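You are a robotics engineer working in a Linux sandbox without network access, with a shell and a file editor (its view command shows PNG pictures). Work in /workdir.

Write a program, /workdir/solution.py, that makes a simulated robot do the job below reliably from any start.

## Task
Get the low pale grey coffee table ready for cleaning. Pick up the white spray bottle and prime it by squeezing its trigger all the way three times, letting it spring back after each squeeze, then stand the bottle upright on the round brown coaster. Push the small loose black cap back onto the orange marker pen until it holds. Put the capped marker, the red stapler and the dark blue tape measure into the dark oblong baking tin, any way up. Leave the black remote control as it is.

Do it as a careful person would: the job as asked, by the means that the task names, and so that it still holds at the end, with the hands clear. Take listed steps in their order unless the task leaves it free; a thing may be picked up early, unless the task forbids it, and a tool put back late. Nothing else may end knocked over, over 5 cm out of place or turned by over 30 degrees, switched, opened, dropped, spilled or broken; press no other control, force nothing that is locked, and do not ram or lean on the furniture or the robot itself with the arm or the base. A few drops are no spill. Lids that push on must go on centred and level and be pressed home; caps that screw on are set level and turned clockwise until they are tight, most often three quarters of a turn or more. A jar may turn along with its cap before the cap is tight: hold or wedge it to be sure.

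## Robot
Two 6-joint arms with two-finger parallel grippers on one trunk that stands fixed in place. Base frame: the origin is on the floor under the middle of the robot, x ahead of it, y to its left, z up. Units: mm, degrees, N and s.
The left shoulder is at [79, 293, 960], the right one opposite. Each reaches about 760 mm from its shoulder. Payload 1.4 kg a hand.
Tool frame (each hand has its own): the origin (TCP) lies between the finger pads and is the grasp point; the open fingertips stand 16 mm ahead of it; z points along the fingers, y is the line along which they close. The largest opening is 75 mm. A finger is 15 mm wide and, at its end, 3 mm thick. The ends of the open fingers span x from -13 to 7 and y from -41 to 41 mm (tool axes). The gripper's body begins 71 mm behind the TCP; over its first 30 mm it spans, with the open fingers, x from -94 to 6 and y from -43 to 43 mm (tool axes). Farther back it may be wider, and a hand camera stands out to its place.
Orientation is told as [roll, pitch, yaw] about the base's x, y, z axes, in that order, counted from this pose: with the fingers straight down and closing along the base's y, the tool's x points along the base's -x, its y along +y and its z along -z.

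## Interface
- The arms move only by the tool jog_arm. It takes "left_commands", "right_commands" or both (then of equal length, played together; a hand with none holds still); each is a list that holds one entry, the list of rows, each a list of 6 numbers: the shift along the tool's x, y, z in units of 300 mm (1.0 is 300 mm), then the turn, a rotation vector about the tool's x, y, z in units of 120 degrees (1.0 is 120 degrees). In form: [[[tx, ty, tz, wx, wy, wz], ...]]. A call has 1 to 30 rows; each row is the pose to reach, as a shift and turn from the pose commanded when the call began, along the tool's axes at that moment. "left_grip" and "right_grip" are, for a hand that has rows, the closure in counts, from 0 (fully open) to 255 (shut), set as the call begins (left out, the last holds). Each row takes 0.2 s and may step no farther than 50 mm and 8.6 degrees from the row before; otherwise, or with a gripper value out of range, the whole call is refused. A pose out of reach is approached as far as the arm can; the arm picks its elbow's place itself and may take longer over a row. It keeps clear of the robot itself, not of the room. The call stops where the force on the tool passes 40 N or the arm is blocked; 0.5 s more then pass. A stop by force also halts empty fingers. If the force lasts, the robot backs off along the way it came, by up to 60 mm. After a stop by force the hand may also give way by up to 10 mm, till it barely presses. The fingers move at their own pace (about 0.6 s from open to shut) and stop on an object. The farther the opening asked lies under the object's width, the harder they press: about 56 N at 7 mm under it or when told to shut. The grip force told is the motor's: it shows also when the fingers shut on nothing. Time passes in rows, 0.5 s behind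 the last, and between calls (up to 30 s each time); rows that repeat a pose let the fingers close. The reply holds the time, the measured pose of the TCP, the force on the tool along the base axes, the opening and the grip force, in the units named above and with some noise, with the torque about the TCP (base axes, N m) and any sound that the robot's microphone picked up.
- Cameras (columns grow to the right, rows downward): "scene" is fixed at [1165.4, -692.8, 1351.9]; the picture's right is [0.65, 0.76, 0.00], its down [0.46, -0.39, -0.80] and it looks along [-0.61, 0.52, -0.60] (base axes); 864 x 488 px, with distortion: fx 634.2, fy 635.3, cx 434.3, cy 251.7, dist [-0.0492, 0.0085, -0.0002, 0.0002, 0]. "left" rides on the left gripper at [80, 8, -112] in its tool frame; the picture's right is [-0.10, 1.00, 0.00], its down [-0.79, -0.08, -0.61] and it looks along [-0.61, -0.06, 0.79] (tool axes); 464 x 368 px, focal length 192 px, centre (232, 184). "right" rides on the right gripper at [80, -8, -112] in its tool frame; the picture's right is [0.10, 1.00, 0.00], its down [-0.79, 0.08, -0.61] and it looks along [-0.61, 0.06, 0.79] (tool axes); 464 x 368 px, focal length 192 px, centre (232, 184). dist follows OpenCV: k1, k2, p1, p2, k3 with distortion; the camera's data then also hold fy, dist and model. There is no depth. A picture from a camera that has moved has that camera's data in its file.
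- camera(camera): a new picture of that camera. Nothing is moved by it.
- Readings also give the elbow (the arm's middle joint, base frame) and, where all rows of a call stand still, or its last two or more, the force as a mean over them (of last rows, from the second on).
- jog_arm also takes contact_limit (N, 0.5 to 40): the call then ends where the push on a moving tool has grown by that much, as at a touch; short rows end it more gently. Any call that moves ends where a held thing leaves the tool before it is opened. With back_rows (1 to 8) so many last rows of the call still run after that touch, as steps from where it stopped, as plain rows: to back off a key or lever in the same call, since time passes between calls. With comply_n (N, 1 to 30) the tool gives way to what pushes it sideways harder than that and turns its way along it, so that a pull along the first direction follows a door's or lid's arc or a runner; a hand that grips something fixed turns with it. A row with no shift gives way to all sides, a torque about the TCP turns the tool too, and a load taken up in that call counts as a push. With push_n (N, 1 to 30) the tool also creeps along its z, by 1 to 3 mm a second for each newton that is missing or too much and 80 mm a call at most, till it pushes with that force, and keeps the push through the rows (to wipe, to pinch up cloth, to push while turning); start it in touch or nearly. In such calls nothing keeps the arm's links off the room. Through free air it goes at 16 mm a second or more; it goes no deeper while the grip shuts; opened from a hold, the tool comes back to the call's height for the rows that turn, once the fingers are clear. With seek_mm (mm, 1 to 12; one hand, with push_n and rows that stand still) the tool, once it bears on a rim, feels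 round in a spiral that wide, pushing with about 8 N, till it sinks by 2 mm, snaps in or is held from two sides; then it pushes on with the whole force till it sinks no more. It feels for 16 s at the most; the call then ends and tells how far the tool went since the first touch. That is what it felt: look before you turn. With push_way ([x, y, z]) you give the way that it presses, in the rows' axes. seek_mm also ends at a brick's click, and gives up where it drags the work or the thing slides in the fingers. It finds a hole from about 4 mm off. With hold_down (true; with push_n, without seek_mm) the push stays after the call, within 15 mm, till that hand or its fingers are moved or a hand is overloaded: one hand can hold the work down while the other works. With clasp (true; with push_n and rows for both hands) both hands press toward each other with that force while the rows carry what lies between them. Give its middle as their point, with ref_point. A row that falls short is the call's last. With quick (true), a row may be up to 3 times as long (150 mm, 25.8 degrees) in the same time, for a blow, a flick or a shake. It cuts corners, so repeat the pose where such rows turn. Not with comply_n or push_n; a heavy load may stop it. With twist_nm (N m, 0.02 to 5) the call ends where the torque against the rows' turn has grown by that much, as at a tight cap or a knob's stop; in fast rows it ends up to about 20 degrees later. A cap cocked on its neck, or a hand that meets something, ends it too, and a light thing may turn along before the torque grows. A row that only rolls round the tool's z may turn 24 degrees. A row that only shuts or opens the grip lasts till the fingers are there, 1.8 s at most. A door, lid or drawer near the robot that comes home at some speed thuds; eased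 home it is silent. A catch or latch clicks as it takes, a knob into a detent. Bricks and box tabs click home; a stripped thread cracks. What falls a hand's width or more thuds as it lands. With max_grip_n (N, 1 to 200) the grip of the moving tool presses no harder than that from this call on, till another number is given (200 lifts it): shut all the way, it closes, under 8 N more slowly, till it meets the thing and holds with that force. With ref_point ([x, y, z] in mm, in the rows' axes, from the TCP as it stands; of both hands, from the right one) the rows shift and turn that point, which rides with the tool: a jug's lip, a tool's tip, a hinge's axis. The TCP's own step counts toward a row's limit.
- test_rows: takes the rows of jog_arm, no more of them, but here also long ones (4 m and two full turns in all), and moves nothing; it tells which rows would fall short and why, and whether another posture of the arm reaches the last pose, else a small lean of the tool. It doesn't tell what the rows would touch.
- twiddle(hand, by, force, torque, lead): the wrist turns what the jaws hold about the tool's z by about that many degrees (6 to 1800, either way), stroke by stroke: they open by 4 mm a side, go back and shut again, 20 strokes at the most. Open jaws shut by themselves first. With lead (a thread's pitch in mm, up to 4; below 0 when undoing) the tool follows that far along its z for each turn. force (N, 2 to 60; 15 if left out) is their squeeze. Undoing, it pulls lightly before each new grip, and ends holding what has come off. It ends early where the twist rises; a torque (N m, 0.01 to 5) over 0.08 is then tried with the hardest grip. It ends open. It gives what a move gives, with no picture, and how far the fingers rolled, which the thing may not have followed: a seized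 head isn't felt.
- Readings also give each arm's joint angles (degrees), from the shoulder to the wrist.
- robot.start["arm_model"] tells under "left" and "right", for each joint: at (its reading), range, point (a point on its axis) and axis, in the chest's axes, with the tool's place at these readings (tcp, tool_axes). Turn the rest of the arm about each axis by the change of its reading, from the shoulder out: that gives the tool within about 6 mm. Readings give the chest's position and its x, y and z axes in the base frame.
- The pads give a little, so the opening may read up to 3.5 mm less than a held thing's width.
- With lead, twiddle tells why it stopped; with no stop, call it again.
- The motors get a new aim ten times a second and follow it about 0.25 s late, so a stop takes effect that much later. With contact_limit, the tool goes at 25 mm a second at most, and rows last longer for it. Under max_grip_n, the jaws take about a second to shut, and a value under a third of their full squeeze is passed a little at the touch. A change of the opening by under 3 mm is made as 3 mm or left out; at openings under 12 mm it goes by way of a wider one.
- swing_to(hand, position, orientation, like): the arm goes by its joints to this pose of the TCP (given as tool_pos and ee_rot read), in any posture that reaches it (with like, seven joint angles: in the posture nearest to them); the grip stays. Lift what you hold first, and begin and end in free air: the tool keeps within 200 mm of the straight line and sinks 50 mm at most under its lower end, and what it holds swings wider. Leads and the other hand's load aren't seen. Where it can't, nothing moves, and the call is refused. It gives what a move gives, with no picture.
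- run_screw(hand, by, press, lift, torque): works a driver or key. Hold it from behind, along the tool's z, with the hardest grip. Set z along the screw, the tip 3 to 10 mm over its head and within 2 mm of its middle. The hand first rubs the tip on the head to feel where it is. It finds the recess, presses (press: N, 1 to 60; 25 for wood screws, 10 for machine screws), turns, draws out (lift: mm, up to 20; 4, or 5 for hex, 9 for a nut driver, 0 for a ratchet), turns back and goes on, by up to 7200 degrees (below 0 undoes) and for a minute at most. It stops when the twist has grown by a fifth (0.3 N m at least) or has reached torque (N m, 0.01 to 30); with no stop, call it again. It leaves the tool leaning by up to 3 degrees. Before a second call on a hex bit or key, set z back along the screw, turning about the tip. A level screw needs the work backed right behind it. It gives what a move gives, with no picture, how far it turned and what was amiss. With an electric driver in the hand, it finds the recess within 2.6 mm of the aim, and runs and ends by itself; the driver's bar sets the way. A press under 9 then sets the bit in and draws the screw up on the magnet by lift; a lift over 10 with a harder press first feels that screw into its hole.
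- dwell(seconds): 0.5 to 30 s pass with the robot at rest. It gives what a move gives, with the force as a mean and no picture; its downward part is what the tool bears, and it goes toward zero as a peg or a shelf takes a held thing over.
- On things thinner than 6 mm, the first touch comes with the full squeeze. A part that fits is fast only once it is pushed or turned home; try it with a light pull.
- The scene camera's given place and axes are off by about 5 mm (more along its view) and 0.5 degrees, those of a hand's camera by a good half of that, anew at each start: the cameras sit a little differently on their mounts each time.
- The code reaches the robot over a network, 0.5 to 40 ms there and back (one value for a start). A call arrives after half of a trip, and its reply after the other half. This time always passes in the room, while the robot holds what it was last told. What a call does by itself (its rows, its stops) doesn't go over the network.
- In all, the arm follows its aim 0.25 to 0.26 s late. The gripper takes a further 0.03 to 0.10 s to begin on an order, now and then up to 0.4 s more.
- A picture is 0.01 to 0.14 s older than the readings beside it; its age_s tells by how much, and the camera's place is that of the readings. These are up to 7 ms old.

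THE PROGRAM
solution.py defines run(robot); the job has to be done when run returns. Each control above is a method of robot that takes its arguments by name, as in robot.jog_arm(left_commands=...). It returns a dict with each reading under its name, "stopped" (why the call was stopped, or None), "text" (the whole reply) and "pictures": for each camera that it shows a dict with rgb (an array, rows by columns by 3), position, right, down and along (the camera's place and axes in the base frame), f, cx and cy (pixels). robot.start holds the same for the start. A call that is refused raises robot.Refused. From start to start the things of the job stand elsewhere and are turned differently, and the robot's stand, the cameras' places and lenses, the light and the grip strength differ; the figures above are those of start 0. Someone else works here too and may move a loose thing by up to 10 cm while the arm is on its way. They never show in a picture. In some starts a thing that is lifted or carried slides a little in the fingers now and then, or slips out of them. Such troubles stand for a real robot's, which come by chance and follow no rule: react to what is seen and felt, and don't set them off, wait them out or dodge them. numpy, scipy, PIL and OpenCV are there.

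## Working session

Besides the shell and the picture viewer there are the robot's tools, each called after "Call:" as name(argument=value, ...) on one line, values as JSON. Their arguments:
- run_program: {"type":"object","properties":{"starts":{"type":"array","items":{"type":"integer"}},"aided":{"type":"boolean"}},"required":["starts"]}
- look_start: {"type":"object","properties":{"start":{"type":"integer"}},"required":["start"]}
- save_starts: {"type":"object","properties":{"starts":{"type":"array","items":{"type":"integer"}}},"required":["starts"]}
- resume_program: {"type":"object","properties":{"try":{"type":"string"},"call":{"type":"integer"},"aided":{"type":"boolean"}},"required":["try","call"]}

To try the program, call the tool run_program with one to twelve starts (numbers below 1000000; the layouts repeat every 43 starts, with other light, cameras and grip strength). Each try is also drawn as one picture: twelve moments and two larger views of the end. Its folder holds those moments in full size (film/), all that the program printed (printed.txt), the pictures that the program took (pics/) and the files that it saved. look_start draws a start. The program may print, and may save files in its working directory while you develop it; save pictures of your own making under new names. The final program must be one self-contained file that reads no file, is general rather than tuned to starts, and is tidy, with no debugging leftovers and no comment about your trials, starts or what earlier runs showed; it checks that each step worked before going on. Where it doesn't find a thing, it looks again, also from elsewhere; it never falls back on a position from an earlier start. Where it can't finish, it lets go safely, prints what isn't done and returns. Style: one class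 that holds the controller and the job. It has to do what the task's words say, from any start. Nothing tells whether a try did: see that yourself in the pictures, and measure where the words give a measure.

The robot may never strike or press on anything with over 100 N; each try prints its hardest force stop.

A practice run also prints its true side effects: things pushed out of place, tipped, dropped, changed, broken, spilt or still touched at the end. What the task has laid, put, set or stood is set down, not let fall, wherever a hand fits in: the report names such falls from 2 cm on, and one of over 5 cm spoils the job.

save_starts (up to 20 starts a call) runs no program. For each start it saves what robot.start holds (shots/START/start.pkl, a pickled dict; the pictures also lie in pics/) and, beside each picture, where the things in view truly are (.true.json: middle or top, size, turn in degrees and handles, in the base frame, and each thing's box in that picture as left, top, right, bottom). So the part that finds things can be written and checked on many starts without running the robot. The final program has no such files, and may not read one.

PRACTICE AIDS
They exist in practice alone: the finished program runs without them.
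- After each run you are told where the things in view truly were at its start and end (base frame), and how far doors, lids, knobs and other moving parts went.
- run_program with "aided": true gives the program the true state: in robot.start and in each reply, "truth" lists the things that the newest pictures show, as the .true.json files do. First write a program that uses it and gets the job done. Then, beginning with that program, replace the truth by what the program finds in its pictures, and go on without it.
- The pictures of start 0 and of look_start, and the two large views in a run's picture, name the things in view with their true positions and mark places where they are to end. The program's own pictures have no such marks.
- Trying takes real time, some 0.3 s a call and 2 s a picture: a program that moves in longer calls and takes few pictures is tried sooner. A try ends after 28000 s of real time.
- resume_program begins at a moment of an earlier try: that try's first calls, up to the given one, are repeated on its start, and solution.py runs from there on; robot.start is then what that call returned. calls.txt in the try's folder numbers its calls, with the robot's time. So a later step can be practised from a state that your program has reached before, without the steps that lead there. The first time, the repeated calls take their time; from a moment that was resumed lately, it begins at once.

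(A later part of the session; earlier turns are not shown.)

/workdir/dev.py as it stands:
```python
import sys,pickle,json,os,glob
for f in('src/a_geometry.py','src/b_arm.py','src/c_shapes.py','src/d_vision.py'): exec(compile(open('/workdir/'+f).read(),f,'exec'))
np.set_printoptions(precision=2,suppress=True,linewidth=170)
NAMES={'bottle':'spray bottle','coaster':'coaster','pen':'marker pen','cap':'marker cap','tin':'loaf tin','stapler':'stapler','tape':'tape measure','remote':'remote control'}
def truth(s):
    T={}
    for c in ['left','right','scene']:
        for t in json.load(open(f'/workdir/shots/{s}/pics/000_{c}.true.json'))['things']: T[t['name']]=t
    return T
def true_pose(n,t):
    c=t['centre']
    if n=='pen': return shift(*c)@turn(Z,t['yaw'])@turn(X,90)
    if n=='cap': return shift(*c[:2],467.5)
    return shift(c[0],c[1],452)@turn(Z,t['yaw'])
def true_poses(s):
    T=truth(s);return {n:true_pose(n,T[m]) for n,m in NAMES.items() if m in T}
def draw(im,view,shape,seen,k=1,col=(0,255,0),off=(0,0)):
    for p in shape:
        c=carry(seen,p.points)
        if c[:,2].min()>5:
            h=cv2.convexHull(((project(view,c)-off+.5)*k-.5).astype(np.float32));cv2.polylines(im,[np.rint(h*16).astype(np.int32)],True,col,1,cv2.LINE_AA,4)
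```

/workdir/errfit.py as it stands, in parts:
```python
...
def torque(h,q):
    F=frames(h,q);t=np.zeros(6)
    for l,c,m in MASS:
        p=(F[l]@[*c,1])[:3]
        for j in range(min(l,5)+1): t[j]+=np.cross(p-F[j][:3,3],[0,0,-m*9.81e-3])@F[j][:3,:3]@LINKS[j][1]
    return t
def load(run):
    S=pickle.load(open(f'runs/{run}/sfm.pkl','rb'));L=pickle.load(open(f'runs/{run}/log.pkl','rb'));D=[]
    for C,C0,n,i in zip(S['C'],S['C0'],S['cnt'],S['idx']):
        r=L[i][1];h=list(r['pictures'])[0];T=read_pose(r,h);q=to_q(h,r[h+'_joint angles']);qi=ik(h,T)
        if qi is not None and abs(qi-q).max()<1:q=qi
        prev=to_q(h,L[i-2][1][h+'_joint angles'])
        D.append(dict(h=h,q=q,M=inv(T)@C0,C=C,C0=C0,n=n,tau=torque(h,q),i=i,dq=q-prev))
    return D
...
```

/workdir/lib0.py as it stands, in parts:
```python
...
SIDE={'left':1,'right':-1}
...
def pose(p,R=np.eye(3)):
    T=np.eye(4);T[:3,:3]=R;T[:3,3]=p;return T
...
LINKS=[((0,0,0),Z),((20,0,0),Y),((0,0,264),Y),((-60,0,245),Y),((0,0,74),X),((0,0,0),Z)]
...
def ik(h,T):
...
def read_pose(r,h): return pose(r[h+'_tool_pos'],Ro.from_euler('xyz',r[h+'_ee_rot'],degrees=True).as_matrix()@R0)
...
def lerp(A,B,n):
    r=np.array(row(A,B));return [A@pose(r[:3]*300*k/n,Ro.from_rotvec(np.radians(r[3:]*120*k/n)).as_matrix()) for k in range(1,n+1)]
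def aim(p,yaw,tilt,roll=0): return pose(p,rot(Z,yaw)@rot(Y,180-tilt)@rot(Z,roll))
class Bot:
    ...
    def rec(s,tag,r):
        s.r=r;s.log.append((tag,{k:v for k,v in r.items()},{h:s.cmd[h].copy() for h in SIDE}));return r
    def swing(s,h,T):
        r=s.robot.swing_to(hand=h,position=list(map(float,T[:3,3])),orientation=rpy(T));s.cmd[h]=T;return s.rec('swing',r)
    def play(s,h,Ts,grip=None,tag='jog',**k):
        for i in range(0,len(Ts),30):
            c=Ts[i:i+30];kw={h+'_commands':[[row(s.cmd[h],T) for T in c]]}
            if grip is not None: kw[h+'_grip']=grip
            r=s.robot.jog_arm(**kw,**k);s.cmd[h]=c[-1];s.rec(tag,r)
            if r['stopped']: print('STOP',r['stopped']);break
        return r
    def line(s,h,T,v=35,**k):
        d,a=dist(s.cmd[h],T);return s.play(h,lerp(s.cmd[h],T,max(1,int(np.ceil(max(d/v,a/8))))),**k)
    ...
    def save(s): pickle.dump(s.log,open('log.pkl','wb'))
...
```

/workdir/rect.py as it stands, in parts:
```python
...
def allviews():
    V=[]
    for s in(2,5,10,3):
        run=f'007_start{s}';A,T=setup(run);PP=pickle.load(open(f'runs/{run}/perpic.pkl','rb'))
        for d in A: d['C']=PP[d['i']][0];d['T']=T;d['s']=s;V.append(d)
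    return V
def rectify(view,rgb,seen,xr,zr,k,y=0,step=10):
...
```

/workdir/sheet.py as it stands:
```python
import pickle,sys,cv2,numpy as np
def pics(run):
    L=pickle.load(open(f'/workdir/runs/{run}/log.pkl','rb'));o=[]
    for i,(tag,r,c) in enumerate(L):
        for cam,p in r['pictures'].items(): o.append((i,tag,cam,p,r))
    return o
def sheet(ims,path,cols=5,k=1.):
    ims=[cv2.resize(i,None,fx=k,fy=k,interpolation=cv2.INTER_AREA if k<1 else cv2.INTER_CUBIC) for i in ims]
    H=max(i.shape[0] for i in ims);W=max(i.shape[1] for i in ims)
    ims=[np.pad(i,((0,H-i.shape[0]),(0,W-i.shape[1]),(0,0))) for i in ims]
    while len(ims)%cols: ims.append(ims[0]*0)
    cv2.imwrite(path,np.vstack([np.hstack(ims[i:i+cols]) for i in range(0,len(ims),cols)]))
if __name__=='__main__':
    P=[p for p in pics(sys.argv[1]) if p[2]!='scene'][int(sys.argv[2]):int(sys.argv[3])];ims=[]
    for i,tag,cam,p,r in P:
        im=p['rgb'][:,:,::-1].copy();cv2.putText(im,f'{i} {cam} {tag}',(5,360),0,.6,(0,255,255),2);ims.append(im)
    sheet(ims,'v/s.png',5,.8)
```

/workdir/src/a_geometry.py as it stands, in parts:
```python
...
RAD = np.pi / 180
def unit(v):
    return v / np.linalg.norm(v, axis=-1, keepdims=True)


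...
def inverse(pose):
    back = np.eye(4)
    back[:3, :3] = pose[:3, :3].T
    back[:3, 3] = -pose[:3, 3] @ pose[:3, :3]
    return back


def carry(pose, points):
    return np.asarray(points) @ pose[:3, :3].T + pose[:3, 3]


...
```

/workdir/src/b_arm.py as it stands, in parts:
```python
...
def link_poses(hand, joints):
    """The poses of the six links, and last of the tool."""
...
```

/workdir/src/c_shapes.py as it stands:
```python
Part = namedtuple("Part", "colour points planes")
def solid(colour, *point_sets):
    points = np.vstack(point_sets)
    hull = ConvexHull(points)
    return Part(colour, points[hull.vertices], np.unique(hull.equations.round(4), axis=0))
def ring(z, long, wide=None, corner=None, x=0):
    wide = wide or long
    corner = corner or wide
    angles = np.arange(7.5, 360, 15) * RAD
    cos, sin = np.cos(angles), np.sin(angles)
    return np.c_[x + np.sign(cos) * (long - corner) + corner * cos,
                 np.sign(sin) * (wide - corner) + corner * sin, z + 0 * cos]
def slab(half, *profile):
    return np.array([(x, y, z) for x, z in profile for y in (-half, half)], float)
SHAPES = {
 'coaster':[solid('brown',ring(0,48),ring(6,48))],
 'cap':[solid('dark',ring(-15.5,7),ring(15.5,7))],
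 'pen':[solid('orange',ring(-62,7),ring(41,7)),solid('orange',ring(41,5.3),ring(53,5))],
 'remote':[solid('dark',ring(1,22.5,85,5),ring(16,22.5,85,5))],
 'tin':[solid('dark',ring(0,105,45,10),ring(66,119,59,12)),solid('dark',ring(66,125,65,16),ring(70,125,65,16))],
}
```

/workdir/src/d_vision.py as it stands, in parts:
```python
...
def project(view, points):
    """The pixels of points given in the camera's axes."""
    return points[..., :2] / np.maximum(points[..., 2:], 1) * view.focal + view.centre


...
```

View /workdir/v/s.png

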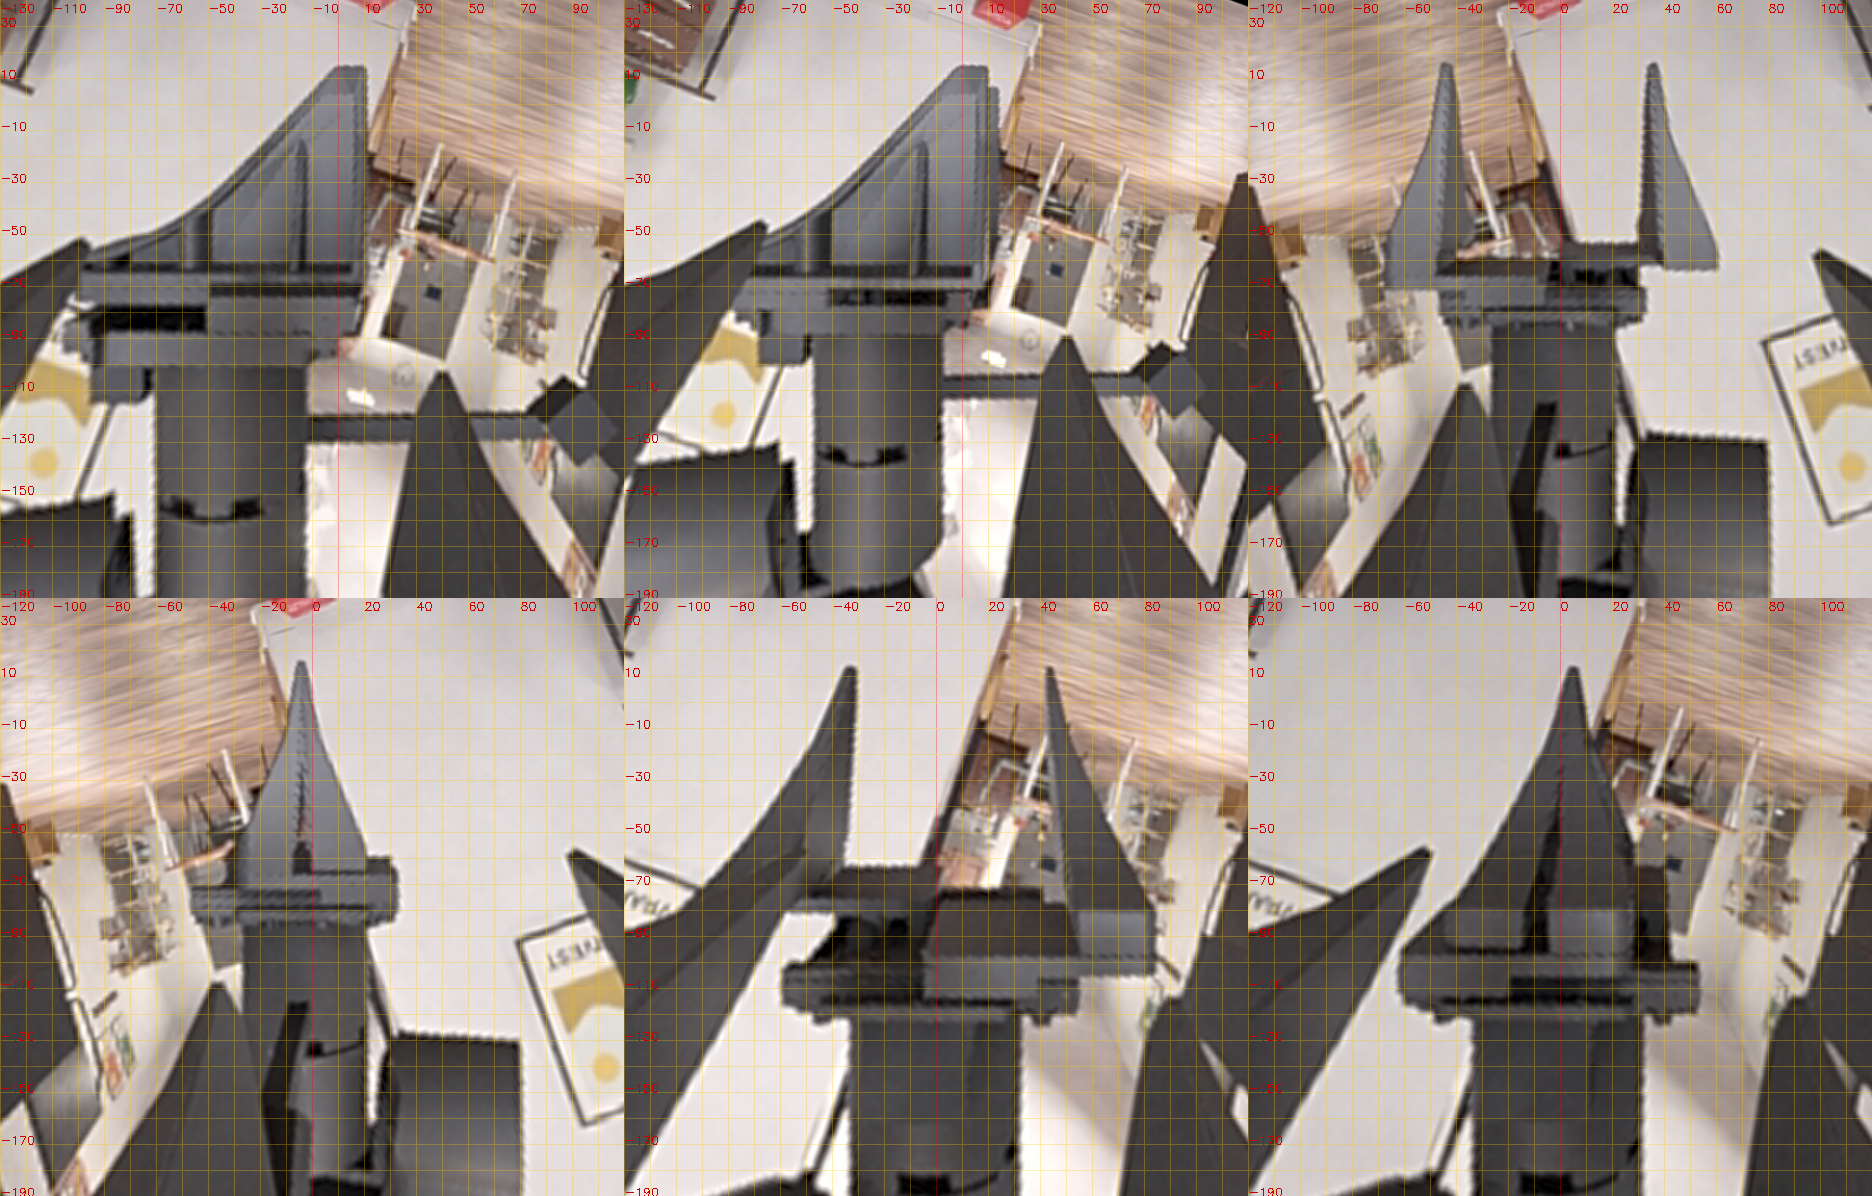

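```bash
cd /workdir && cat > stiff0.py <<'E'
from dev import *
import lib0 as B0, errfit as E
def jacob(h,q):
    F=link_poses(h,q);p=F[-1][:3,3];J=np.zeros((6,6))
    for j,(o,a) in enumerate(LINKS):
        ax=F[j][:3,a];J[:3,j]=np.cross(ax,p-F[j][:3,3])/1000;J[3:,j]=ax
    return J
if __name__=='__main__':
  for run in['007_start2','007_start5','007_start10']:
    L=pickle.load(open(f'runs/{run}/log.pkl','rb'))
    for h in SIDE:
        D=[]
        for tag,r,c in L:
            if tag!='jog':continue
            qc=B0.ik(h,c[h]);q=B0.ik(h,B0.read_pose(r,h))
            if qc is None or q is None or abs(qc-q).max()>3: continue
            D.append(np.r_[qc-q,jacob(h,q).T@np.r_[r[h+'_wrist_force'],r[h+'_moment']],E.torque(h,q)])
        D=np.unique(np.array(D),axis=0);out=[]
        for j in range(6):
            A=np.c_[D[:,j]*RAD,D[:,12+j],np.ones(len(D))];k=np.linalg.lstsq(A,D[:,6+j],rcond=None)[0];out.append((round(k[0],1),round(k[1],2),round(np.std(A@k-D[:,6+j]),2),round(np.std(D[:,6+j]),2)))
        print(run,h,len(D),[tuple(map(float,o)) for o in out])
E
python stiff0.py
```

```text
007_start2 left 68 [(-58.5, 0.0, 0.29, 0.33), (-9.3, 0.05, 0.38, 0.41), (-61.3, 0.05, 0.6, 0.75), (23.0, -0.41, 0.52, 0.58), (13.1, 0.34, 0.21, 0.22), (-1.8, 0.87, 0.09, 0.09)]
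007_start2 right 68 [(-42.2, 0.0, 0.31, 0.32), (-28.3, 0.06, 0.25, 0.41), (-64.8, -0.1, 0.62, 0.69), (-1.9, -0.57, 0.47, 0.51), (6.6, -0.53, 0.19, 0.21), (-10.4, -2.66, 0.08, 0.09)]
007_start5 left 79 [(-62.1, 0.0, 0.32, 0.36), (-17.0, 0.08, 0.3, 0.36), (-56.3, -0.07, 0.49, 0.62), (1.2, -0.47, 0.47, 0.51), (10.0, -0.09, 0.19, 0.2), (-2.9, -1.86, 0.08, 0.08)]
007_start5 right 79 [(-43.5, 0.0, 0.26, 0.29), (-14.4, 0.07, 0.37, 0.42), (-83.3, -0.06, 0.57, 0.73), (20.7, -0.5, 0.4, 0.51), (-2.2, -0.15, 0.17, 0.17), (-7.3, -2.9, 0.06, 0.07)]
007_start10 left 85 [(-26.3, 0.0, 0.23, 0.25), (-20.0, 0.03, 0.38, 0.43), (-31.6, -0.03, 0.6, 0.64), (2.1, -0.5, 0.42, 0.45), (9.2, 0.16, 0.19, 0.19), (-4.2, -1.57, 0.08, 0.09)]
007_start10 right 85 [(-20.5, 0.0, 0.3, 0.31), (-19.4, 0.05, 0.42, 0.45), (-55.0, -0.0, 0.55, 0.7), (11.1, -0.23, 0.54, 0.55), (8.4, 0.3, 0.2, 0.2), (-4.6, 0.15, 0.07, 0.07)]
```

```bash
cd /workdir && cat > solution.py <<'E'
import sys,os; sys.path.insert(0,'/workdir')
from lib0 import *
def run(robot):
    b=Bot(robot);h='right';b.rec('start',robot.start)
    def show(tag):
        r=b.r;qc=ik(h,b.cmd[h]);q=ik(h,read_pose(r,h))
        print(tag,'dp',b.cmd[h][:3,3]-r[h+'_tool_pos'],'dq',None if qc is None or q is None else qc-q,'F',r[h+'_wrist_force'],r[h+'_moment'],r['stopped'])
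    for tilt,x in((0,470),(35,520)):
        b.line(h,aim((x,-250,560),0,tilt),grip=255);b.line(h,aim((x,-250,490),0,tilt));b.play(h,[b.cmd[h]]*3);show('free')
        for z in(470,460,450,440,430,420,405,390):
            T=aim((x,-250,z),0,tilt);b.play(h,lerp(b.cmd[h],T,3)+[T]*3,tag='press');show(z)
            if b.r['stopped'] or b.r[h+'_wrist_force'][2]>28:break
        if not b.r['stopped']:
          T0=b.cmd[h]
          for d in((0,15,0),(0,-15,0),(15,0,0),(-15,0,0)):
            T=pose(d)@T0;b.play(h,lerp(b.cmd[h],T,3)+[T]*3,tag='side');show(d)
            if b.r['stopped']:break
        else: b.cmd[h]=read_pose(b.r,h)
        b.swing(h,aim((x,-250,560),0,tilt))
        if tilt==0:
            b.line(h,aim((x,-250,475),0,tilt));b.play(h,[b.cmd[h]]*3);show('free')
            for n in(10,25):
                b.play(h,[b.cmd[h]]*20,tag='push',push_n=n);show('push');print(b.r['text'])
            b.line(h,b.cmd[h]@pose((0,0,-60)));show('up')
            b.swing(h,aim((x,-250,560),0,tilt))
    b.save()
E
```

```text
(no output)
```

Call:
run_program(starts=[0])

```text
start 0: the program ran to its end; ended at 38 s after 29 calls; force stops 1, the hardest at 40 N; side effects: none; picture: runs/008_start0/film.png
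truly, at the start (base frame, mm): spray bottle middle [669.0, 140.0, 587.0], turned -7.0 degrees; spray bottle trigger middle [632.0, 145.0, 677.0], turned to -0.0 degrees (shut 0.0, open 20.0); coaster middle [640.0, 18.0, 455.0], turned -101.0 degrees; marker pen middle [437.0, -119.0, 459.0], turned 107.0 degrees; loaf tin middle [430.0, 41.0, 487.0], turned 0.0 degrees; stapler middle [357.0, -350.0, 468.0], turned 6.0 degrees; tape measure middle [286.0, 206.0, 485.0], turned -143.0 degrees; stapler arm middle [358.0, -350.0, 493.0], turned to -0.0 degrees (shut 0.0, open 9.0); marker cap middle [320.0, -68.0, 467.0], turned 0.0 degrees; remote control middle [695.0, -268.0, 461.0], turned 60.0 degrees; coffee table middle [505.0, 182.0, 225.0], turned 0.0 degrees
truly, at the end (base frame, mm): spray bottle middle [669.0, 140.0, 587.0], turned -7.0 degrees; spray bottle trigger middle [632.0, 145.0, 677.0], turned to -0.0 degrees (shut 0.0, open 20.0); coaster middle [640.0, 18.0, 455.0], turned -101.0 degrees; marker pen middle [437.0, -120.0, 459.0], turned 105.0 degrees; loaf tin middle [430.0, 41.0, 487.0], turned 0.0 degrees; stapler middle [357.0, -350.0, 468.0], turned 6.0 degrees; tape measure middle [286.0, 206.0, 485.0], turned -143.0 degrees; stapler arm middle [358.0, -350.0, 493.0], turned to -0.0 degrees (shut 0.0, open 9.0); remote control middle [695.0, -268.0, 461.0], turned 60.0 degrees; marker cap middle [320.0, -68.0, 467.0], turned 0.0 degrees; coffee table middle [505.0, 182.0, 225.0], turned 0.0 degrees
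truly, parts that move: spray bottle trigger turns from 0 (shut) to 20 (open) degrees: -0 at the start, -0 to -0 on the way, -0 at the end; stapler arm turns from 0 (shut) to 9 (open) degrees: -0 at the start, -0 to -0 on the way, -0 at the end
t_tool_pos: [474.5, -249.5, 466.4]
right_ee_rot: [0.1, 1.5, 0.2]
right_wrist_force: [-1.6, 0.0, 11.2]
right_mean force: [-6.03, -0.84, 10.45]
right_moment: [0.05, -0.11, 0.02]
right_width: 0.0
right_grip_force: 42.6
right_joint angles: [6.2, 115.5, 0.0, 22.2, 43.8, 89.8, 6.0]
right_elbow: [317.0, -272.0, 845.9]
right hand out of reach, approached as far as the arm can: row 11 (row 11: joint 2 at its end (1 is at the shoulder); short by 0.0 mm and 0.0 degrees)
right joints allow a turn about the tool's z of: [110.0, 0.0]
chest position: [0.0, 0.2, 959.9]
chest axes: [[1.0, 0.0, 0.0002], [0.0, 1.0, -0.0001], [-0.0002, 0.0001, 1.0]]
push dp [-4.4 -0.6  8.6] dq [  0.06 -10.51  20.78 -11.85   0.27   0.27] F [0.3, 0.1, 9.2] [0.07, -0.05, 0.03] None
t: 26.8
left_tool_pos: [357.0, 173.1, 789.3]
left_ee_rot: [-0.7, -0.6, 0.1]
left_wrist_force: [0.9, 0.9, -0.2]
left_moment: [-0.02, 0.0, -0.02]
left_width: 74.9
left_grip_force: 0.0
left_joint angles: [20.2, 32.1, 0.0, 109.1, 37.9, 89.6, 20.3]
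left_elbow: [210.0, 245.2, 1184.0]
right_tool_pos: [474.4, -249.4, 466.4]
right_ee_rot: [0.1, 1.6, 0.2]
right_wrist_force: [0.3, 0.1, 9.2]
right_moment: [0.07, -0.05, 0.03]
right_width: 0.0
right_grip_force: 43.4
right_joint angles: [6.2, 116.0, 0.0, 21.1, 44.4, 89.8, 6.0]
right_elbow: [316.1, -272.0, 843.9]
right hand out of reach, approached as far as the arm can: row 1 (row 1: joint 2 at its end (1 is at the shoulder); short by 0.0 mm and 0.0 degrees)
right joints allow a turn about the tool's z of: [110.0, 0.0]
chest position: [0.0, 0.2, 959.9]
chest axes: [[1.0, 0.0, 0.0002], [0.0, 1.0, -0.0001], [-0.0002, 0.0001, 1.0]]
up dp [11.8  1.7 40.3] dq [ 0.12 -8.39  7.42 -0.41  0.24  0.32] F [0.2, 0.9, -1.7] [0.03, 0.11, -0.01] None
free dp [-1.1 -0.3 -3.5] dq [ 0.05  0.68 -0.54 -0.02  0.15 -0.2 ] F [-1.4, 0.0, 3.7] [0.03, 0.02, -0.01] None
470 dp [-3.7 -0.3 -4.9] dq [ 0.12  0.77 -0.47  0.22  0.24 -0.11] F [-1.3, -0.5, 3.3] [0.0, -0.02, 0.05] None
460 dp [-7.4 -0.6 -7.5] dq [ 0.14  1.03 -0.37  0.37  0.24 -0.14] F [-3.3, -0.2, 5.3] [0.0, -0.03, 0.0] None
STOP stopped in row 4 (right hand): the force on the tool passed its limit at 40 N (the readings are from after the stop); the commanded pose is now the measured one
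450 dp [-15.7  -0.8 -17.8] dq [ 0.19  2.66 -1.06  0.23  0.13 -0.11] F [2.0, -0.3, -1.2] [-0.03, 0.03, 0.04] stopped in row 4 (right hand): the force on the tool passed its limit at 40 N (the readings are from after the stop); the commanded pose is now the measured one
```

```bash
cd /workdir && grep -v '^left_\|^right_\|^chest\|^t:\|joints allow' runs/008_start0/printed.txt | cut -c1-200; cat runs/008_start0/calls.txt | cut -c1-150 | head -40
```

```text
free dp [-2.9 -1.4 -4.1] dq [-0.25  0.92 -0.82  0.36 -0.36 -0.35] F [-4.6, 0.2, 3.7] [-0.02, -0.04, -0.01] None
470 dp [-4.  -1.6 -3.4] dq [-0.23  0.66 -0.38  0.29 -0.27 -0.33] F [-5.7, -0.4, 4.4] [-0.03, -0.03, -0.03] None
460 dp [-4.8 -1.9 -7.1] dq [-0.28  0.92  0.06 -0.82 -0.32 -0.38] F [-5.3, -0.1, 5.8] [-0.07, -0.06, -0.04] None
450 dp [ -4.9  -2.  -16.7] dq [-0.28  2.79 -1.55 -2.08 -0.3  -0.38] F [-4.6, 0.2, 8.7] [-0.04, -0.12, 0.0] None
440 dp [ -5.3  -1.9 -26.6] dq None F [5.8, 1.4, 6.0] [-0.03, 0.02, -0.06] None
430 dp [ -5.   -2.1 -36.2] dq None F [3.4, 1.1, 8.0] [-0.04, -0.03, -0.03] None
420 dp [ -4.8  -2.1 -46. ] dq None F [-0.6, 0.2, 11.7] [-0.03, -0.12, -0.02] None
405 dp [ -4.6  -2.  -60.7] dq None F [-2.0, -0.3, 14.1] [-0.06, -0.09, -0.02] None
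390 dp [ -4.7  -1.9 -75.9] dq None F [0.7, -0.3, 12.8] [-0.04, -0.17, -0.04] None
(0, 15, 0) dp [ -4.5   9.2 -75.9] dq None F [0.6, -2.7, 13.9] [0.11, -0.17, -0.01] None
(0, -15, 0) dp [ -4.6 -14.2 -75.5] dq None F [4.4, 3.6, 10.4] [-0.05, -0.04, -0.05] None
(15, 0, 0) dp [ 10.3   0.3 -75.6] dq None F [-1.2, 1.0, 14.6] [0.08, -0.17, 0.0] None
(-15, 0, 0) dp [-17.4  -0.2 -75.4] dq None F [5.0, 0.6, 12.2] [0.1, 0.1, 0.06] None
free dp [-4.5 -0.5 -4. ] dq [ 0.06  0.92 -0.8   0.6   0.22  0.26] F [-4.5, -0.4, 3.5] [0.08, -0.01, -0.01] None
push dp [-4.5 -0.5  8.6] dq [  0.07 -10.01  19.74 -11.21   0.26   0.27] F [-1.6, 0.0, 11.2] [0.05, -0.11, 0.02] None
right hand out of reach, approached as far as the arm can: row 11 (row 11: joint 2 at its end (1 is at the shoulder); short by 0.0 mm and 0.0 degrees)
push dp [-4.4 -0.6  8.6] dq [  0.06 -10.51  20.78 -11.85   0.27   0.27] F [0.3, 0.1, 9.2] [0.07, -0.05, 0.03] None
right hand out of reach, approached as far as the arm can: row 1 (row 1: joint 2 at its end (1 is at the shoulder); short by 0.0 mm and 0.0 degrees)
up dp [11.8  1.7 40.3] dq [ 0.12 -8.39  7.42 -0.41  0.24  0.32] F [0.2, 0.9, -1.7] [0.03, 0.11, -0.01] None
free dp [-1.1 -0.3 -3.5] dq [ 0.05  0.68 -0.54 -0.02  0.15 -0.2 ] F [-1.4, 0.0, 3.7] [0.03, 0.02, -0.01] None
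470 dp [-3.7 -0.3 -4.9] dq [ 0.12  0.77 -0.47  0.22  0.24 -0.11] F [-1.3, -0.5, 3.3] [0.0, -0.02, 0.05] None
460 dp [-7.4 -0.6 -7.5] dq [ 0.14  1.03 -0.37  0.37  0.24 -0.14] F [-3.3, -0.2, 5.3] [0.0, -0.03, 0.0] None
STOP stopped in row 4 (right hand): the force on the tool passed its limit at 40 N (the readings are from after the stop); the commanded pose is now the measured one
450 dp [-15.7  -0.8 -17.8] dq [ 0.19  2.66 -1.06  0.23  0.13 -0.11] F [2.0, -0.3, -1.2] [-0.03, 0.03, 0.04] stopped in row 4 (right hand): the force on the tool passed its limit at 40 N (the readings 
1 1.6 s jog_arm
2 2.5 s jog_arm
3 3.6 s jog_arm
4 5.4 s jog_arm
5 7.1 s jog_arm
6 8.9 s jog_arm
7 10.0 s jog_arm
8 10.9 s jog_arm
9 11.9 s jog_arm
10 12.8 s jog_arm
11 13.8 s jog_arm
12 15.5 s jog_arm
13 17.2 s jog_arm
14 18.2 s jog_arm
15 19.9 s jog_arm
16 20.9 s swing_to
17 22.2 s jog_arm
18 23.3 s jog_arm
19 26.1 s jog_arm
20 26.8 s jog_arm
21 27.7 s jog_arm
22 28.6 s swing_to
23 30.1 s jog_arm
24 31.3 s jog_arm
25 32.4 s jog_arm
26 34.2 s jog_arm
27 35.9 s jog_arm
28 37.2 s jog_arm
29 38.2 s swing_to
```

```bash
cd /workdir && python - <<'E'
from stiff0 import *
L=pickle.load(open('runs/008_start0/log.pkl','rb'));h='right'
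for tag,r,c in L[-9:]:
    print(tag,r[h+'_tool_pos'],r[h+'_ee_rot'],r[h+'_joint angles'],r[h+'_wrist_force'],r.get(h+'_mean force'))
print(L[-2][1]['text'])
E
cat > solution.py <<'E'
import sys,os; sys.path.insert(0,'/workdir')
from lib0 import *
def run(robot):
    b=Bot(robot);h='right';b.rec('start',robot.start)
    def show(tag):
        r=b.r;qc=ik(h,b.cmd[h]);q=ik(h,read_pose(r,h))
        print(tag,'p',r[h+'_tool_pos'],r[h+'_ee_rot'],'dq',None if qc is None or q is None else qc-q,'F',r.get(h+'_mean force'),r[h+'_moment'],r['stopped'],'SHORT' if 'out of reach' in r['text'] else '')
    for tilt,x,y in((0,300,-200),(30,400,-220)):
        b.line(h,aim((x,y,600),0,tilt),grip=255);b.line(h,aim((x,y,490),0,tilt));b.play(h,[b.cmd[h]]*3);show('free')
        for z in(470,465,460,455,450,445,440,430,420):
            T=aim((x,y,z),0,tilt);b.play(h,lerp(b.cmd[h],T,3)+[T]*4,tag='press');show(z)
            if b.r['stopped'] or b.r[h+'_wrist_force'][2]>24:break
        if not b.r['stopped']:
          T0=b.cmd[h]
          for d in((0,10,0),(0,-10,0),(10,0,0),(-10,0,0)):
            T=pose(d)@T0;b.play(h,lerp(b.cmd[h],T,3)+[T]*4,tag='side');show(d)
            if b.r['stopped']:break
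        b.swing(h,aim((x,y,560),0,tilt))
        if tilt==0:
            b.line(h,aim((x,y,472),0,tilt));b.play(h,[b.cmd[h]]*3);show('free')
            for n in(10,25):
                b.play(h,[b.cmd[h]]*15,tag='push',push_n=n);show('push');print([l for l in b.r['text'].split('\n') if not l.startswith(('left_','right_','chest'))])
            b.play(h,[b.cmd[h]]*4);show('after')
            b.line(h,b.cmd[h]@pose((0,0,-60)));show('up')
            b.swing(h,aim((x,y,600),0,tilt))
    b.save()
E
```

```text
jog [458.2, -251.7, 494.7] [0.1, 1.4, 0.2] [6.2, 98.7, 0.0, 52.7, 30.0, 89.8, 6.0] [0.2, 0.9, -1.7] None
swing [469.3, -249.7, 557.3] [0.2, 0.1, 0.3] [6.3, 85.5, 0.0, 65.0, 29.6, 89.8, 6.0] [5.1, 0.7, -4.8] None
jog [519.3, -250.9, 557.2] [0.3, -34.8, -0.3] [6.9, 77.4, 0.0, 97.0, -29.0, 93.8, 5.9] [2.3, 1.1, -0.7] None
jog [520.8, -250.0, 493.3] [0.3, -35.0, -0.3] [7.0, 91.1, 0.0, 84.7, -30.6, 93.8, 6.0] [-3.5, -0.6, 5.5] None
jog [521.1, -249.7, 493.5] [0.3, -35.1, -0.3] [7.0, 91.1, 0.0, 84.6, -30.6, 93.9, 6.0] [-1.4, 0.0, 3.7] [-2.02, -0.29, 3.52]
press [523.7, -249.7, 474.9] [0.4, -35.5, -0.3] [7.0, 95.4, 0.0, 79.8, -30.6, 93.9, 6.0] [-1.3, -0.5, 3.3] [-2.72, -0.37, 4.27]
press [527.4, -249.4, 467.5] [0.5, -36.0, -0.4] [7.0, 97.4, 0.0, 77.1, -30.3, 93.8, 6.0] [-3.3, -0.2, 5.3] [-3.49, -0.1, 6.2]
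press [535.7, -249.2, 467.8] [0.5, -36.8, -0.5] [6.9, 98.1, 0.0, 75.1, -29.8, 93.9, 5.9] [2.0, -0.3, -1.2] None
swing [520.2, -251.1, 557.9] [0.2, -35.0, -0.3] [6.9, 77.3, 0.0, 97.0, -29.2, 93.9, 5.9] [3.5, -0.6, -4.3] None
t: 37.2
left_tool_pos: [357.1, 173.1, 789.3]
left_ee_rot: [-0.7, -0.6, 0.2]
left_wrist_force: [-0.8, -0.4, -0.1]
left_moment: [0.01, 0.01, -0.02]
left_width: 74.9
left_grip_force: 0.1
left_joint angles: [20.2, 32.1, 0.0, 109.1, 37.9, 89.6, 20.3]
left_elbow: [211.0, 244.9, 1184.1]
right_tool_pos: [535.7, -249.2, 467.8]
right_ee_rot: [0.5, -36.8, -0.5]
right_wrist_force: [2.0, -0.3, -1.2]
right_moment: [-0.03, 0.03, 0.04]
right_width: 0.0
right_grip_force: 0.1
right_joint angles: [6.9, 98.1, 0.0, 75.1, -29.8, 93.9, 5.9]
right_elbow: [339.0, -265.9, 923.1]
right joints allow a turn about the tool's z of: [110.0, -120.0]
chest position: [0.1, 0.1, 959.9]
chest axes: [[1.0, 0.0, 0.0], [0.0, 1.0, 0.0], [0.0, 0.0, 1.0]]
stops so far: 1, the hardest at 40 N
stopped in row 4 (right hand): the force on the tool passed its limit at 40 N (the readings are from after the stop); the commanded pose is now the measured one
```

Call:
run_program(starts=[0])

```text
start 0: the program ran to its end; ended at 60 s after 34 calls; force stops 0; side effects: none; picture: runs/009_start0/film.png
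truly, at the start (base frame, mm): spray bottle middle [669.0, 140.0, 587.0], turned -7.0 degrees; spray bottle trigger middle [632.0, 145.0, 677.0], turned to -0.0 degrees (shut 0.0, open 20.0); coaster middle [640.0, 18.0, 455.0], turned -101.0 degrees; marker pen middle [437.0, -119.0, 459.0], turned 107.0 degrees; loaf tin middle [430.0, 41.0, 487.0], turned 0.0 degrees; stapler middle [357.0, -350.0, 468.0], turned 6.0 degrees; tape measure middle [286.0, 206.0, 485.0], turned -143.0 degrees; stapler arm middle [358.0, -350.0, 493.0], turned to -0.0 degrees (shut 0.0, open 9.0); marker cap middle [320.0, -68.0, 467.0], turned 0.0 degrees; remote control middle [695.0, -268.0, 461.0], turned 60.0 degrees; coffee table middle [505.0, 182.0, 225.0], turned 0.0 degrees
truly, at the end (base frame, mm): spray bottle middle [669.0, 140.0, 587.0], turned -7.0 degrees; spray bottle trigger middle [632.0, 145.0, 677.0], turned to -0.0 degrees (shut 0.0, open 20.0); coaster middle [640.0, 18.0, 455.0], turned -101.0 degrees; marker pen middle [437.0, -120.0, 459.0], turned 105.0 degrees; loaf tin middle [430.0, 41.0, 487.0], turned 0.0 degrees; stapler middle [357.0, -350.0, 468.0], turned 6.0 degrees; tape measure middle [286.0, 206.0, 485.0], turned -143.0 degrees; stapler arm middle [358.0, -350.0, 493.0], turned to -0.0 degrees (shut 0.0, open 9.0); marker cap middle [320.0, -68.0, 467.0], turned 0.0 degrees; remote control middle [695.0, -268.0, 461.0], turned 60.0 degrees; coffee table middle [505.0, 182.0, 225.0], turned 0.0 degrees
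truly, parts that move: spray bottle trigger turns from 0 (shut) to 20 (open) degrees: -0 at the start, -0 to -0 on the way, -0 at the end; stapler arm turns from 0 (shut) to 9 (open) degrees: -0 at the start, -0 to -0 on the way, -0 at the end
p [303.3, -202.2, 466.1] [0.8, 3.9, 0.0] dq [-0.15  4.51 -0.27 -7.71  1.95 -0.12] F [1.66, 1.33, 23.68] [-0.09, -0.06, -0.02] None 
(10, 0, 0) p [303.5, -200.1, 466.3] [0.2, 5.4, 0.1] dq [ 0.62  4.19 -1.11 -8.16  1.86  0.79] F [-1.5, -3.06, 24.97] [0.15, -0.23, 0.0] None 
(-10, 0, 0) p [302.1, -198.9, 466.0] [-0.3, 2.6, 0.1] dq [ 0.88  4.81 -0.01 -7.36  0.57  1.  ] F [2.95, -2.87, 25.22] [0.09, -0.15, 0.01] None 
free p [303.0, -199.2, 474.5] [0.6, -0.2, 0.1] dq [ 0.31  0.55 -0.2   0.03  0.5   0.41] F [-0.75, -0.68, 2.7] [0.07, 0.0, 0.03] None 
push p [303.0, -199.0, 466.5] [0.1, 1.3, 0.1] dq [ 0.28 -1.57  3.44 -3.06  0.52  0.38] F [-1.36, -1.05, 12.51] [0.02, -0.14, 0.02] None 
['t: 32.4', "right joints allow a turn about the tool's z of: [100.0, -140.0]"]
push p [303.2, -198.8, 466.1] [-0.7, 3.7, 0.0] dq [ 0.28 -2.45  6.79 -8.07  0.55  0.32] F [-1.47, -1.56, 26.69] [0.02, -0.33, 0.01] None 
['t: 36.0', "right joints allow a turn about the tool's z of: [100.0, -140.0]"]
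after p [303.2, -198.8, 466.1] [-0.7, 3.7, 0.0] dq [ 0.28 -2.45  6.79 -8.07  0.55  0.32] F [-1.12, -1.57, 28.13] [0.03, -0.29, -0.03] None 
up p [291.6, -203.3, 495.3] [0.1, 1.3, 0.1] dq [ 0.34 -8.14  5.78  1.17  0.52  0.45] F None [0.01, 0.09, 0.09] None 
free p [402.1, -216.6, 493.1] [0.4, -30.1, 0.0] dq [-0.31  0.66 -0.13 -0.37  0.21 -0.25] F [-0.69, 0.21, 2.9] [0.04, 0.0, -0.02] None 
470 p [402.1, -217.5, 473.1] [0.3, -30.1, 0.1] dq [-0.19  0.66 -0.22 -0.28  0.23 -0.06] F [-0.62, 0.21, 2.77] [0.01, 0.01, -0.03] None 
465 p [402.7, -217.3, 468.1] [0.3, -30.2, 0.0] dq [-0.22  0.63 -0.14 -0.25  0.14 -0.16] F [-0.59, 0.7, 2.96] [0.04, 0.0, -0.07] None 
460 p [402.4, -217.6, 467.4] [0.3, -30.1, 0.1] dq [-0.16  1.59 -1.17 -0.26  0.24 -0.03] F [-6.23, -0.61, 15.41] [0.08, -0.02, 0.0] None 
455 p [402.3, -217.6, 467.0] [0.2, -30.0, 0.1] dq [-0.2   2.63 -2.2  -0.39  0.15 -0.08] F [-9.93, -1.41, 24.72] [0.11, -0.05, -0.07] None 
(0, 10, 0) p [402.0, -214.3, 467.2] [-1.4, -30.2, 1.0] dq [ 0.26  2.61 -2.55 -0.04 -0.8   1.09] F [-9.24, -3.7, 24.61] [0.12, 0.02, 0.09] None 
(0, -10, 0) p [402.8, -219.2, 466.8] [1.8, -29.5, 0.2] dq [-0.8   2.72 -1.6  -1.28  1.57 -0.54] F [-7.53, 0.98, 22.74] [0.06, 0.15, -0.02] None 
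(10, 0, 0) p [403.2, -217.2, 466.8] [1.0, -28.1, 0.7] dq [ 0.05  3.07 -3.15 -1.49  1.74  0.46] F [-12.45, -3.4, 30.57] [0.17, 0.07, 0.1] None 
(-10, 0, 0) p [401.7, -216.2, 467.0] [0.7, -30.9, 0.4] dq [ 0.2   2.42 -0.78 -0.52  0.77  0.67] F [-2.89, -1.3, 15.79] [0.08, 0.11, 0.08] None
```

```bash
cd /workdir && cat runs/009_start0/printed.txt | cut -c1-330 | head -22
```

```text
free p [303.0, -199.6, 493.9] [0.2, -0.2, 0.0] dq [ 0.18  0.85 -0.33 -0.26  0.12  0.18] F [-0.54, -0.82, 2.64] [-0.02, 0.0, 0.05] None 
470 p [302.9, -199.6, 472.8] [0.2, -0.2, 0.0] dq [ 0.18  0.61 -0.19 -0.16  0.12  0.18] F [-0.8, -0.59, 3.22] [-0.01, -0.01, 0.02] None 
465 p [302.3, -199.6, 467.8] [0.2, -0.1, 0.0] dq [ 0.16  0.6  -0.23 -0.21  0.16  0.16] F [-0.44, -0.48, 2.94] [-0.02, 0.03, 0.01] None 
460 p [302.3, -199.2, 466.7] [0.0, 0.4, 0.0] dq [ 0.07  1.32 -0.43 -1.27  0.13  0.07] F [-1.51, -0.98, 7.44] [0.04, -0.11, -0.01] None 
455 p [302.4, -199.4, 466.5] [-0.2, 1.0, 0.0] dq [ 0.12  2.21 -0.75 -2.47  0.14  0.12] F [-1.41, -0.23, 12.54] [-0.02, -0.21, -0.04] None 
450 p [302.5, -199.1, 466.4] [-0.5, 1.8, 0.0] dq [ 0.06  3.04 -0.79 -4.11  0.12  0.07] F [-1.73, -1.32, 17.92] [0.05, -0.23, 0.0] None 
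445 p [302.6, -199.3, 466.2] [-0.8, 2.6, 0.0] dq [ 0.09  3.84 -0.85 -5.7   0.1   0.11] F [-1.63, -1.08, 22.19] [0.0, -0.25, -0.08] None 
440 p [302.5, -199.0, 466.4] [-1.0, 3.5, 0.0] dq [ 0.09  4.67 -0.92 -7.39  0.21  0.13] F [-1.21, -1.51, 26.4] [0.01, -0.26, -0.03] None 
(0, 10, 0) p [302.6, -197.7, 466.6] [-2.2, 3.6, 0.1] dq [ 1.05  4.64 -1.08 -7.7  -0.84  1.19] F [-0.41, -4.84, 26.31] [0.13, -0.28, -0.03] None 
(0, -10, 0) p [303.3, -202.2, 466.1] [0.8, 3.9, 0.0] dq [-0.15  4.51 -0.27 -7.71  1.95 -0.12] F [1.66, 1.33, 23.68] [-0.09, -0.06, -0.02] None 
(10, 0, 0) p [303.5, -200.1, 466.3] [0.2, 5.4, 0.1] dq [ 0.62  4.19 -1.11 -8.16  1.86  0.79] F [-1.5, -3.06, 24.97] [0.15, -0.23, 0.0] None 
(-10, 0, 0) p [302.1, -198.9, 466.0] [-0.3, 2.6, 0.1] dq [ 0.88  4.81 -0.01 -7.36  0.57  1.  ] F [2.95, -2.87, 25.22] [0.09, -0.15, 0.01] None 
free p [303.0, -199.2, 474.5] [0.6, -0.2, 0.1] dq [ 0.31  0.55 -0.2   0.03  0.5   0.41] F [-0.75, -0.68, 2.7] [0.07, 0.0, 0.03] None 
push p [303.0, -199.0, 466.5] [0.1, 1.3, 0.1] dq [ 0.28 -1.57  3.44 -3.06  0.52  0.38] F [-1.36, -1.05, 12.51] [0.02, -0.14, 0.02] None 
['t: 32.4', "right joints allow a turn about the tool's z of: [100.0, -140.0]"]
push p [303.2, -198.8, 466.1] [-0.7, 3.7, 0.0] dq [ 0.28 -2.45  6.79 -8.07  0.55  0.32] F [-1.47, -1.56, 26.69] [0.02, -0.33, 0.01] None 
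['t: 36.0', "right joints allow a turn about the tool's z of: [100.0, -140.0]"]
after p [303.2, -198.8, 466.1] [-0.7, 3.7, 0.0] dq [ 0.28 -2.45  6.79 -8.07  0.55  0.32] F [-1.12, -1.57, 28.13] [0.03, -0.29, -0.03] None 
up p [291.6, -203.3, 495.3] [0.1, 1.3, 0.1] dq [ 0.34 -8.14  5.78  1.17  0.52  0.45] F None [0.01, 0.09, 0.09] None 
free p [402.1, -216.6, 493.1] [0.4, -30.1, 0.0] dq [-0.31  0.66 -0.13 -0.37  0.21 -0.25] F [-0.69, 0.21, 2.9] [0.04, 0.0, -0.02] None 
470 p [402.1, -217.5, 473.1] [0.3, -30.1, 0.1] dq [-0.19  0.66 -0.22 -0.28  0.23 -0.06] F [-0.62, 0.21, 2.77] [0.01, 0.01, -0.03] None 
465 p [402.7, -217.3, 468.1] [0.3, -30.2, 0.0] dq [-0.22  0.63 -0.14 -0.25  0.14 -0.16] F [-0.59, 0.7, 2.96] [0.04, 0.0, -0.07] None 
```

```bash
cd /workdir && cat > look1.py <<'E'
from rect import *
V=allviews();ims=[]
for n,c,xr,zr,k,cnt in[('tape',(0,0,30),(-50,50),(-10,80),4,4)]:
    R=[]
    for d in V:
        seen=inverse(d['C'])@d['T'][n];e=inverse(seen)[:3,3]-c;u=project(d['view'],carry(seen,c))
        if 40<u[0]<420 and 40<u[1]<150 and carry(seen,c)[2]>0: R.append((abs(unit(e)[1])-np.linalg.norm(e)/1500,d,seen,e))
    R.sort(key=lambda r:-r[0])
    for _,d,seen,e in R[:cnt]: ims.append(rectify(d['view'],d['p']['rgb'],seen,xr,zr,k,15*np.sign(e[1])));print(n,d['s'],d['i'],e)
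for h in SIDE:
  for s in(2,10):
    d=[d for d in V if d['h']==h and d['s']==s][3]
    ims.append(cv2.resize(d['p']['rgb'][130:310,130:330,::-1],None,fx=2,fy=2,interpolation=cv2.INTER_CUBIC))
sheet(ims,'v/s.png',4)
E
python look1.py
```

```text
tape 5 119 [-16.38 178.04 151.72]
tape 10 121 [ -77.77 -181.38  133.88]
tape 5 17 [ 171.32 -217.87  110.34]
tape 3 98 [-17.15 139.03 156.33]
```

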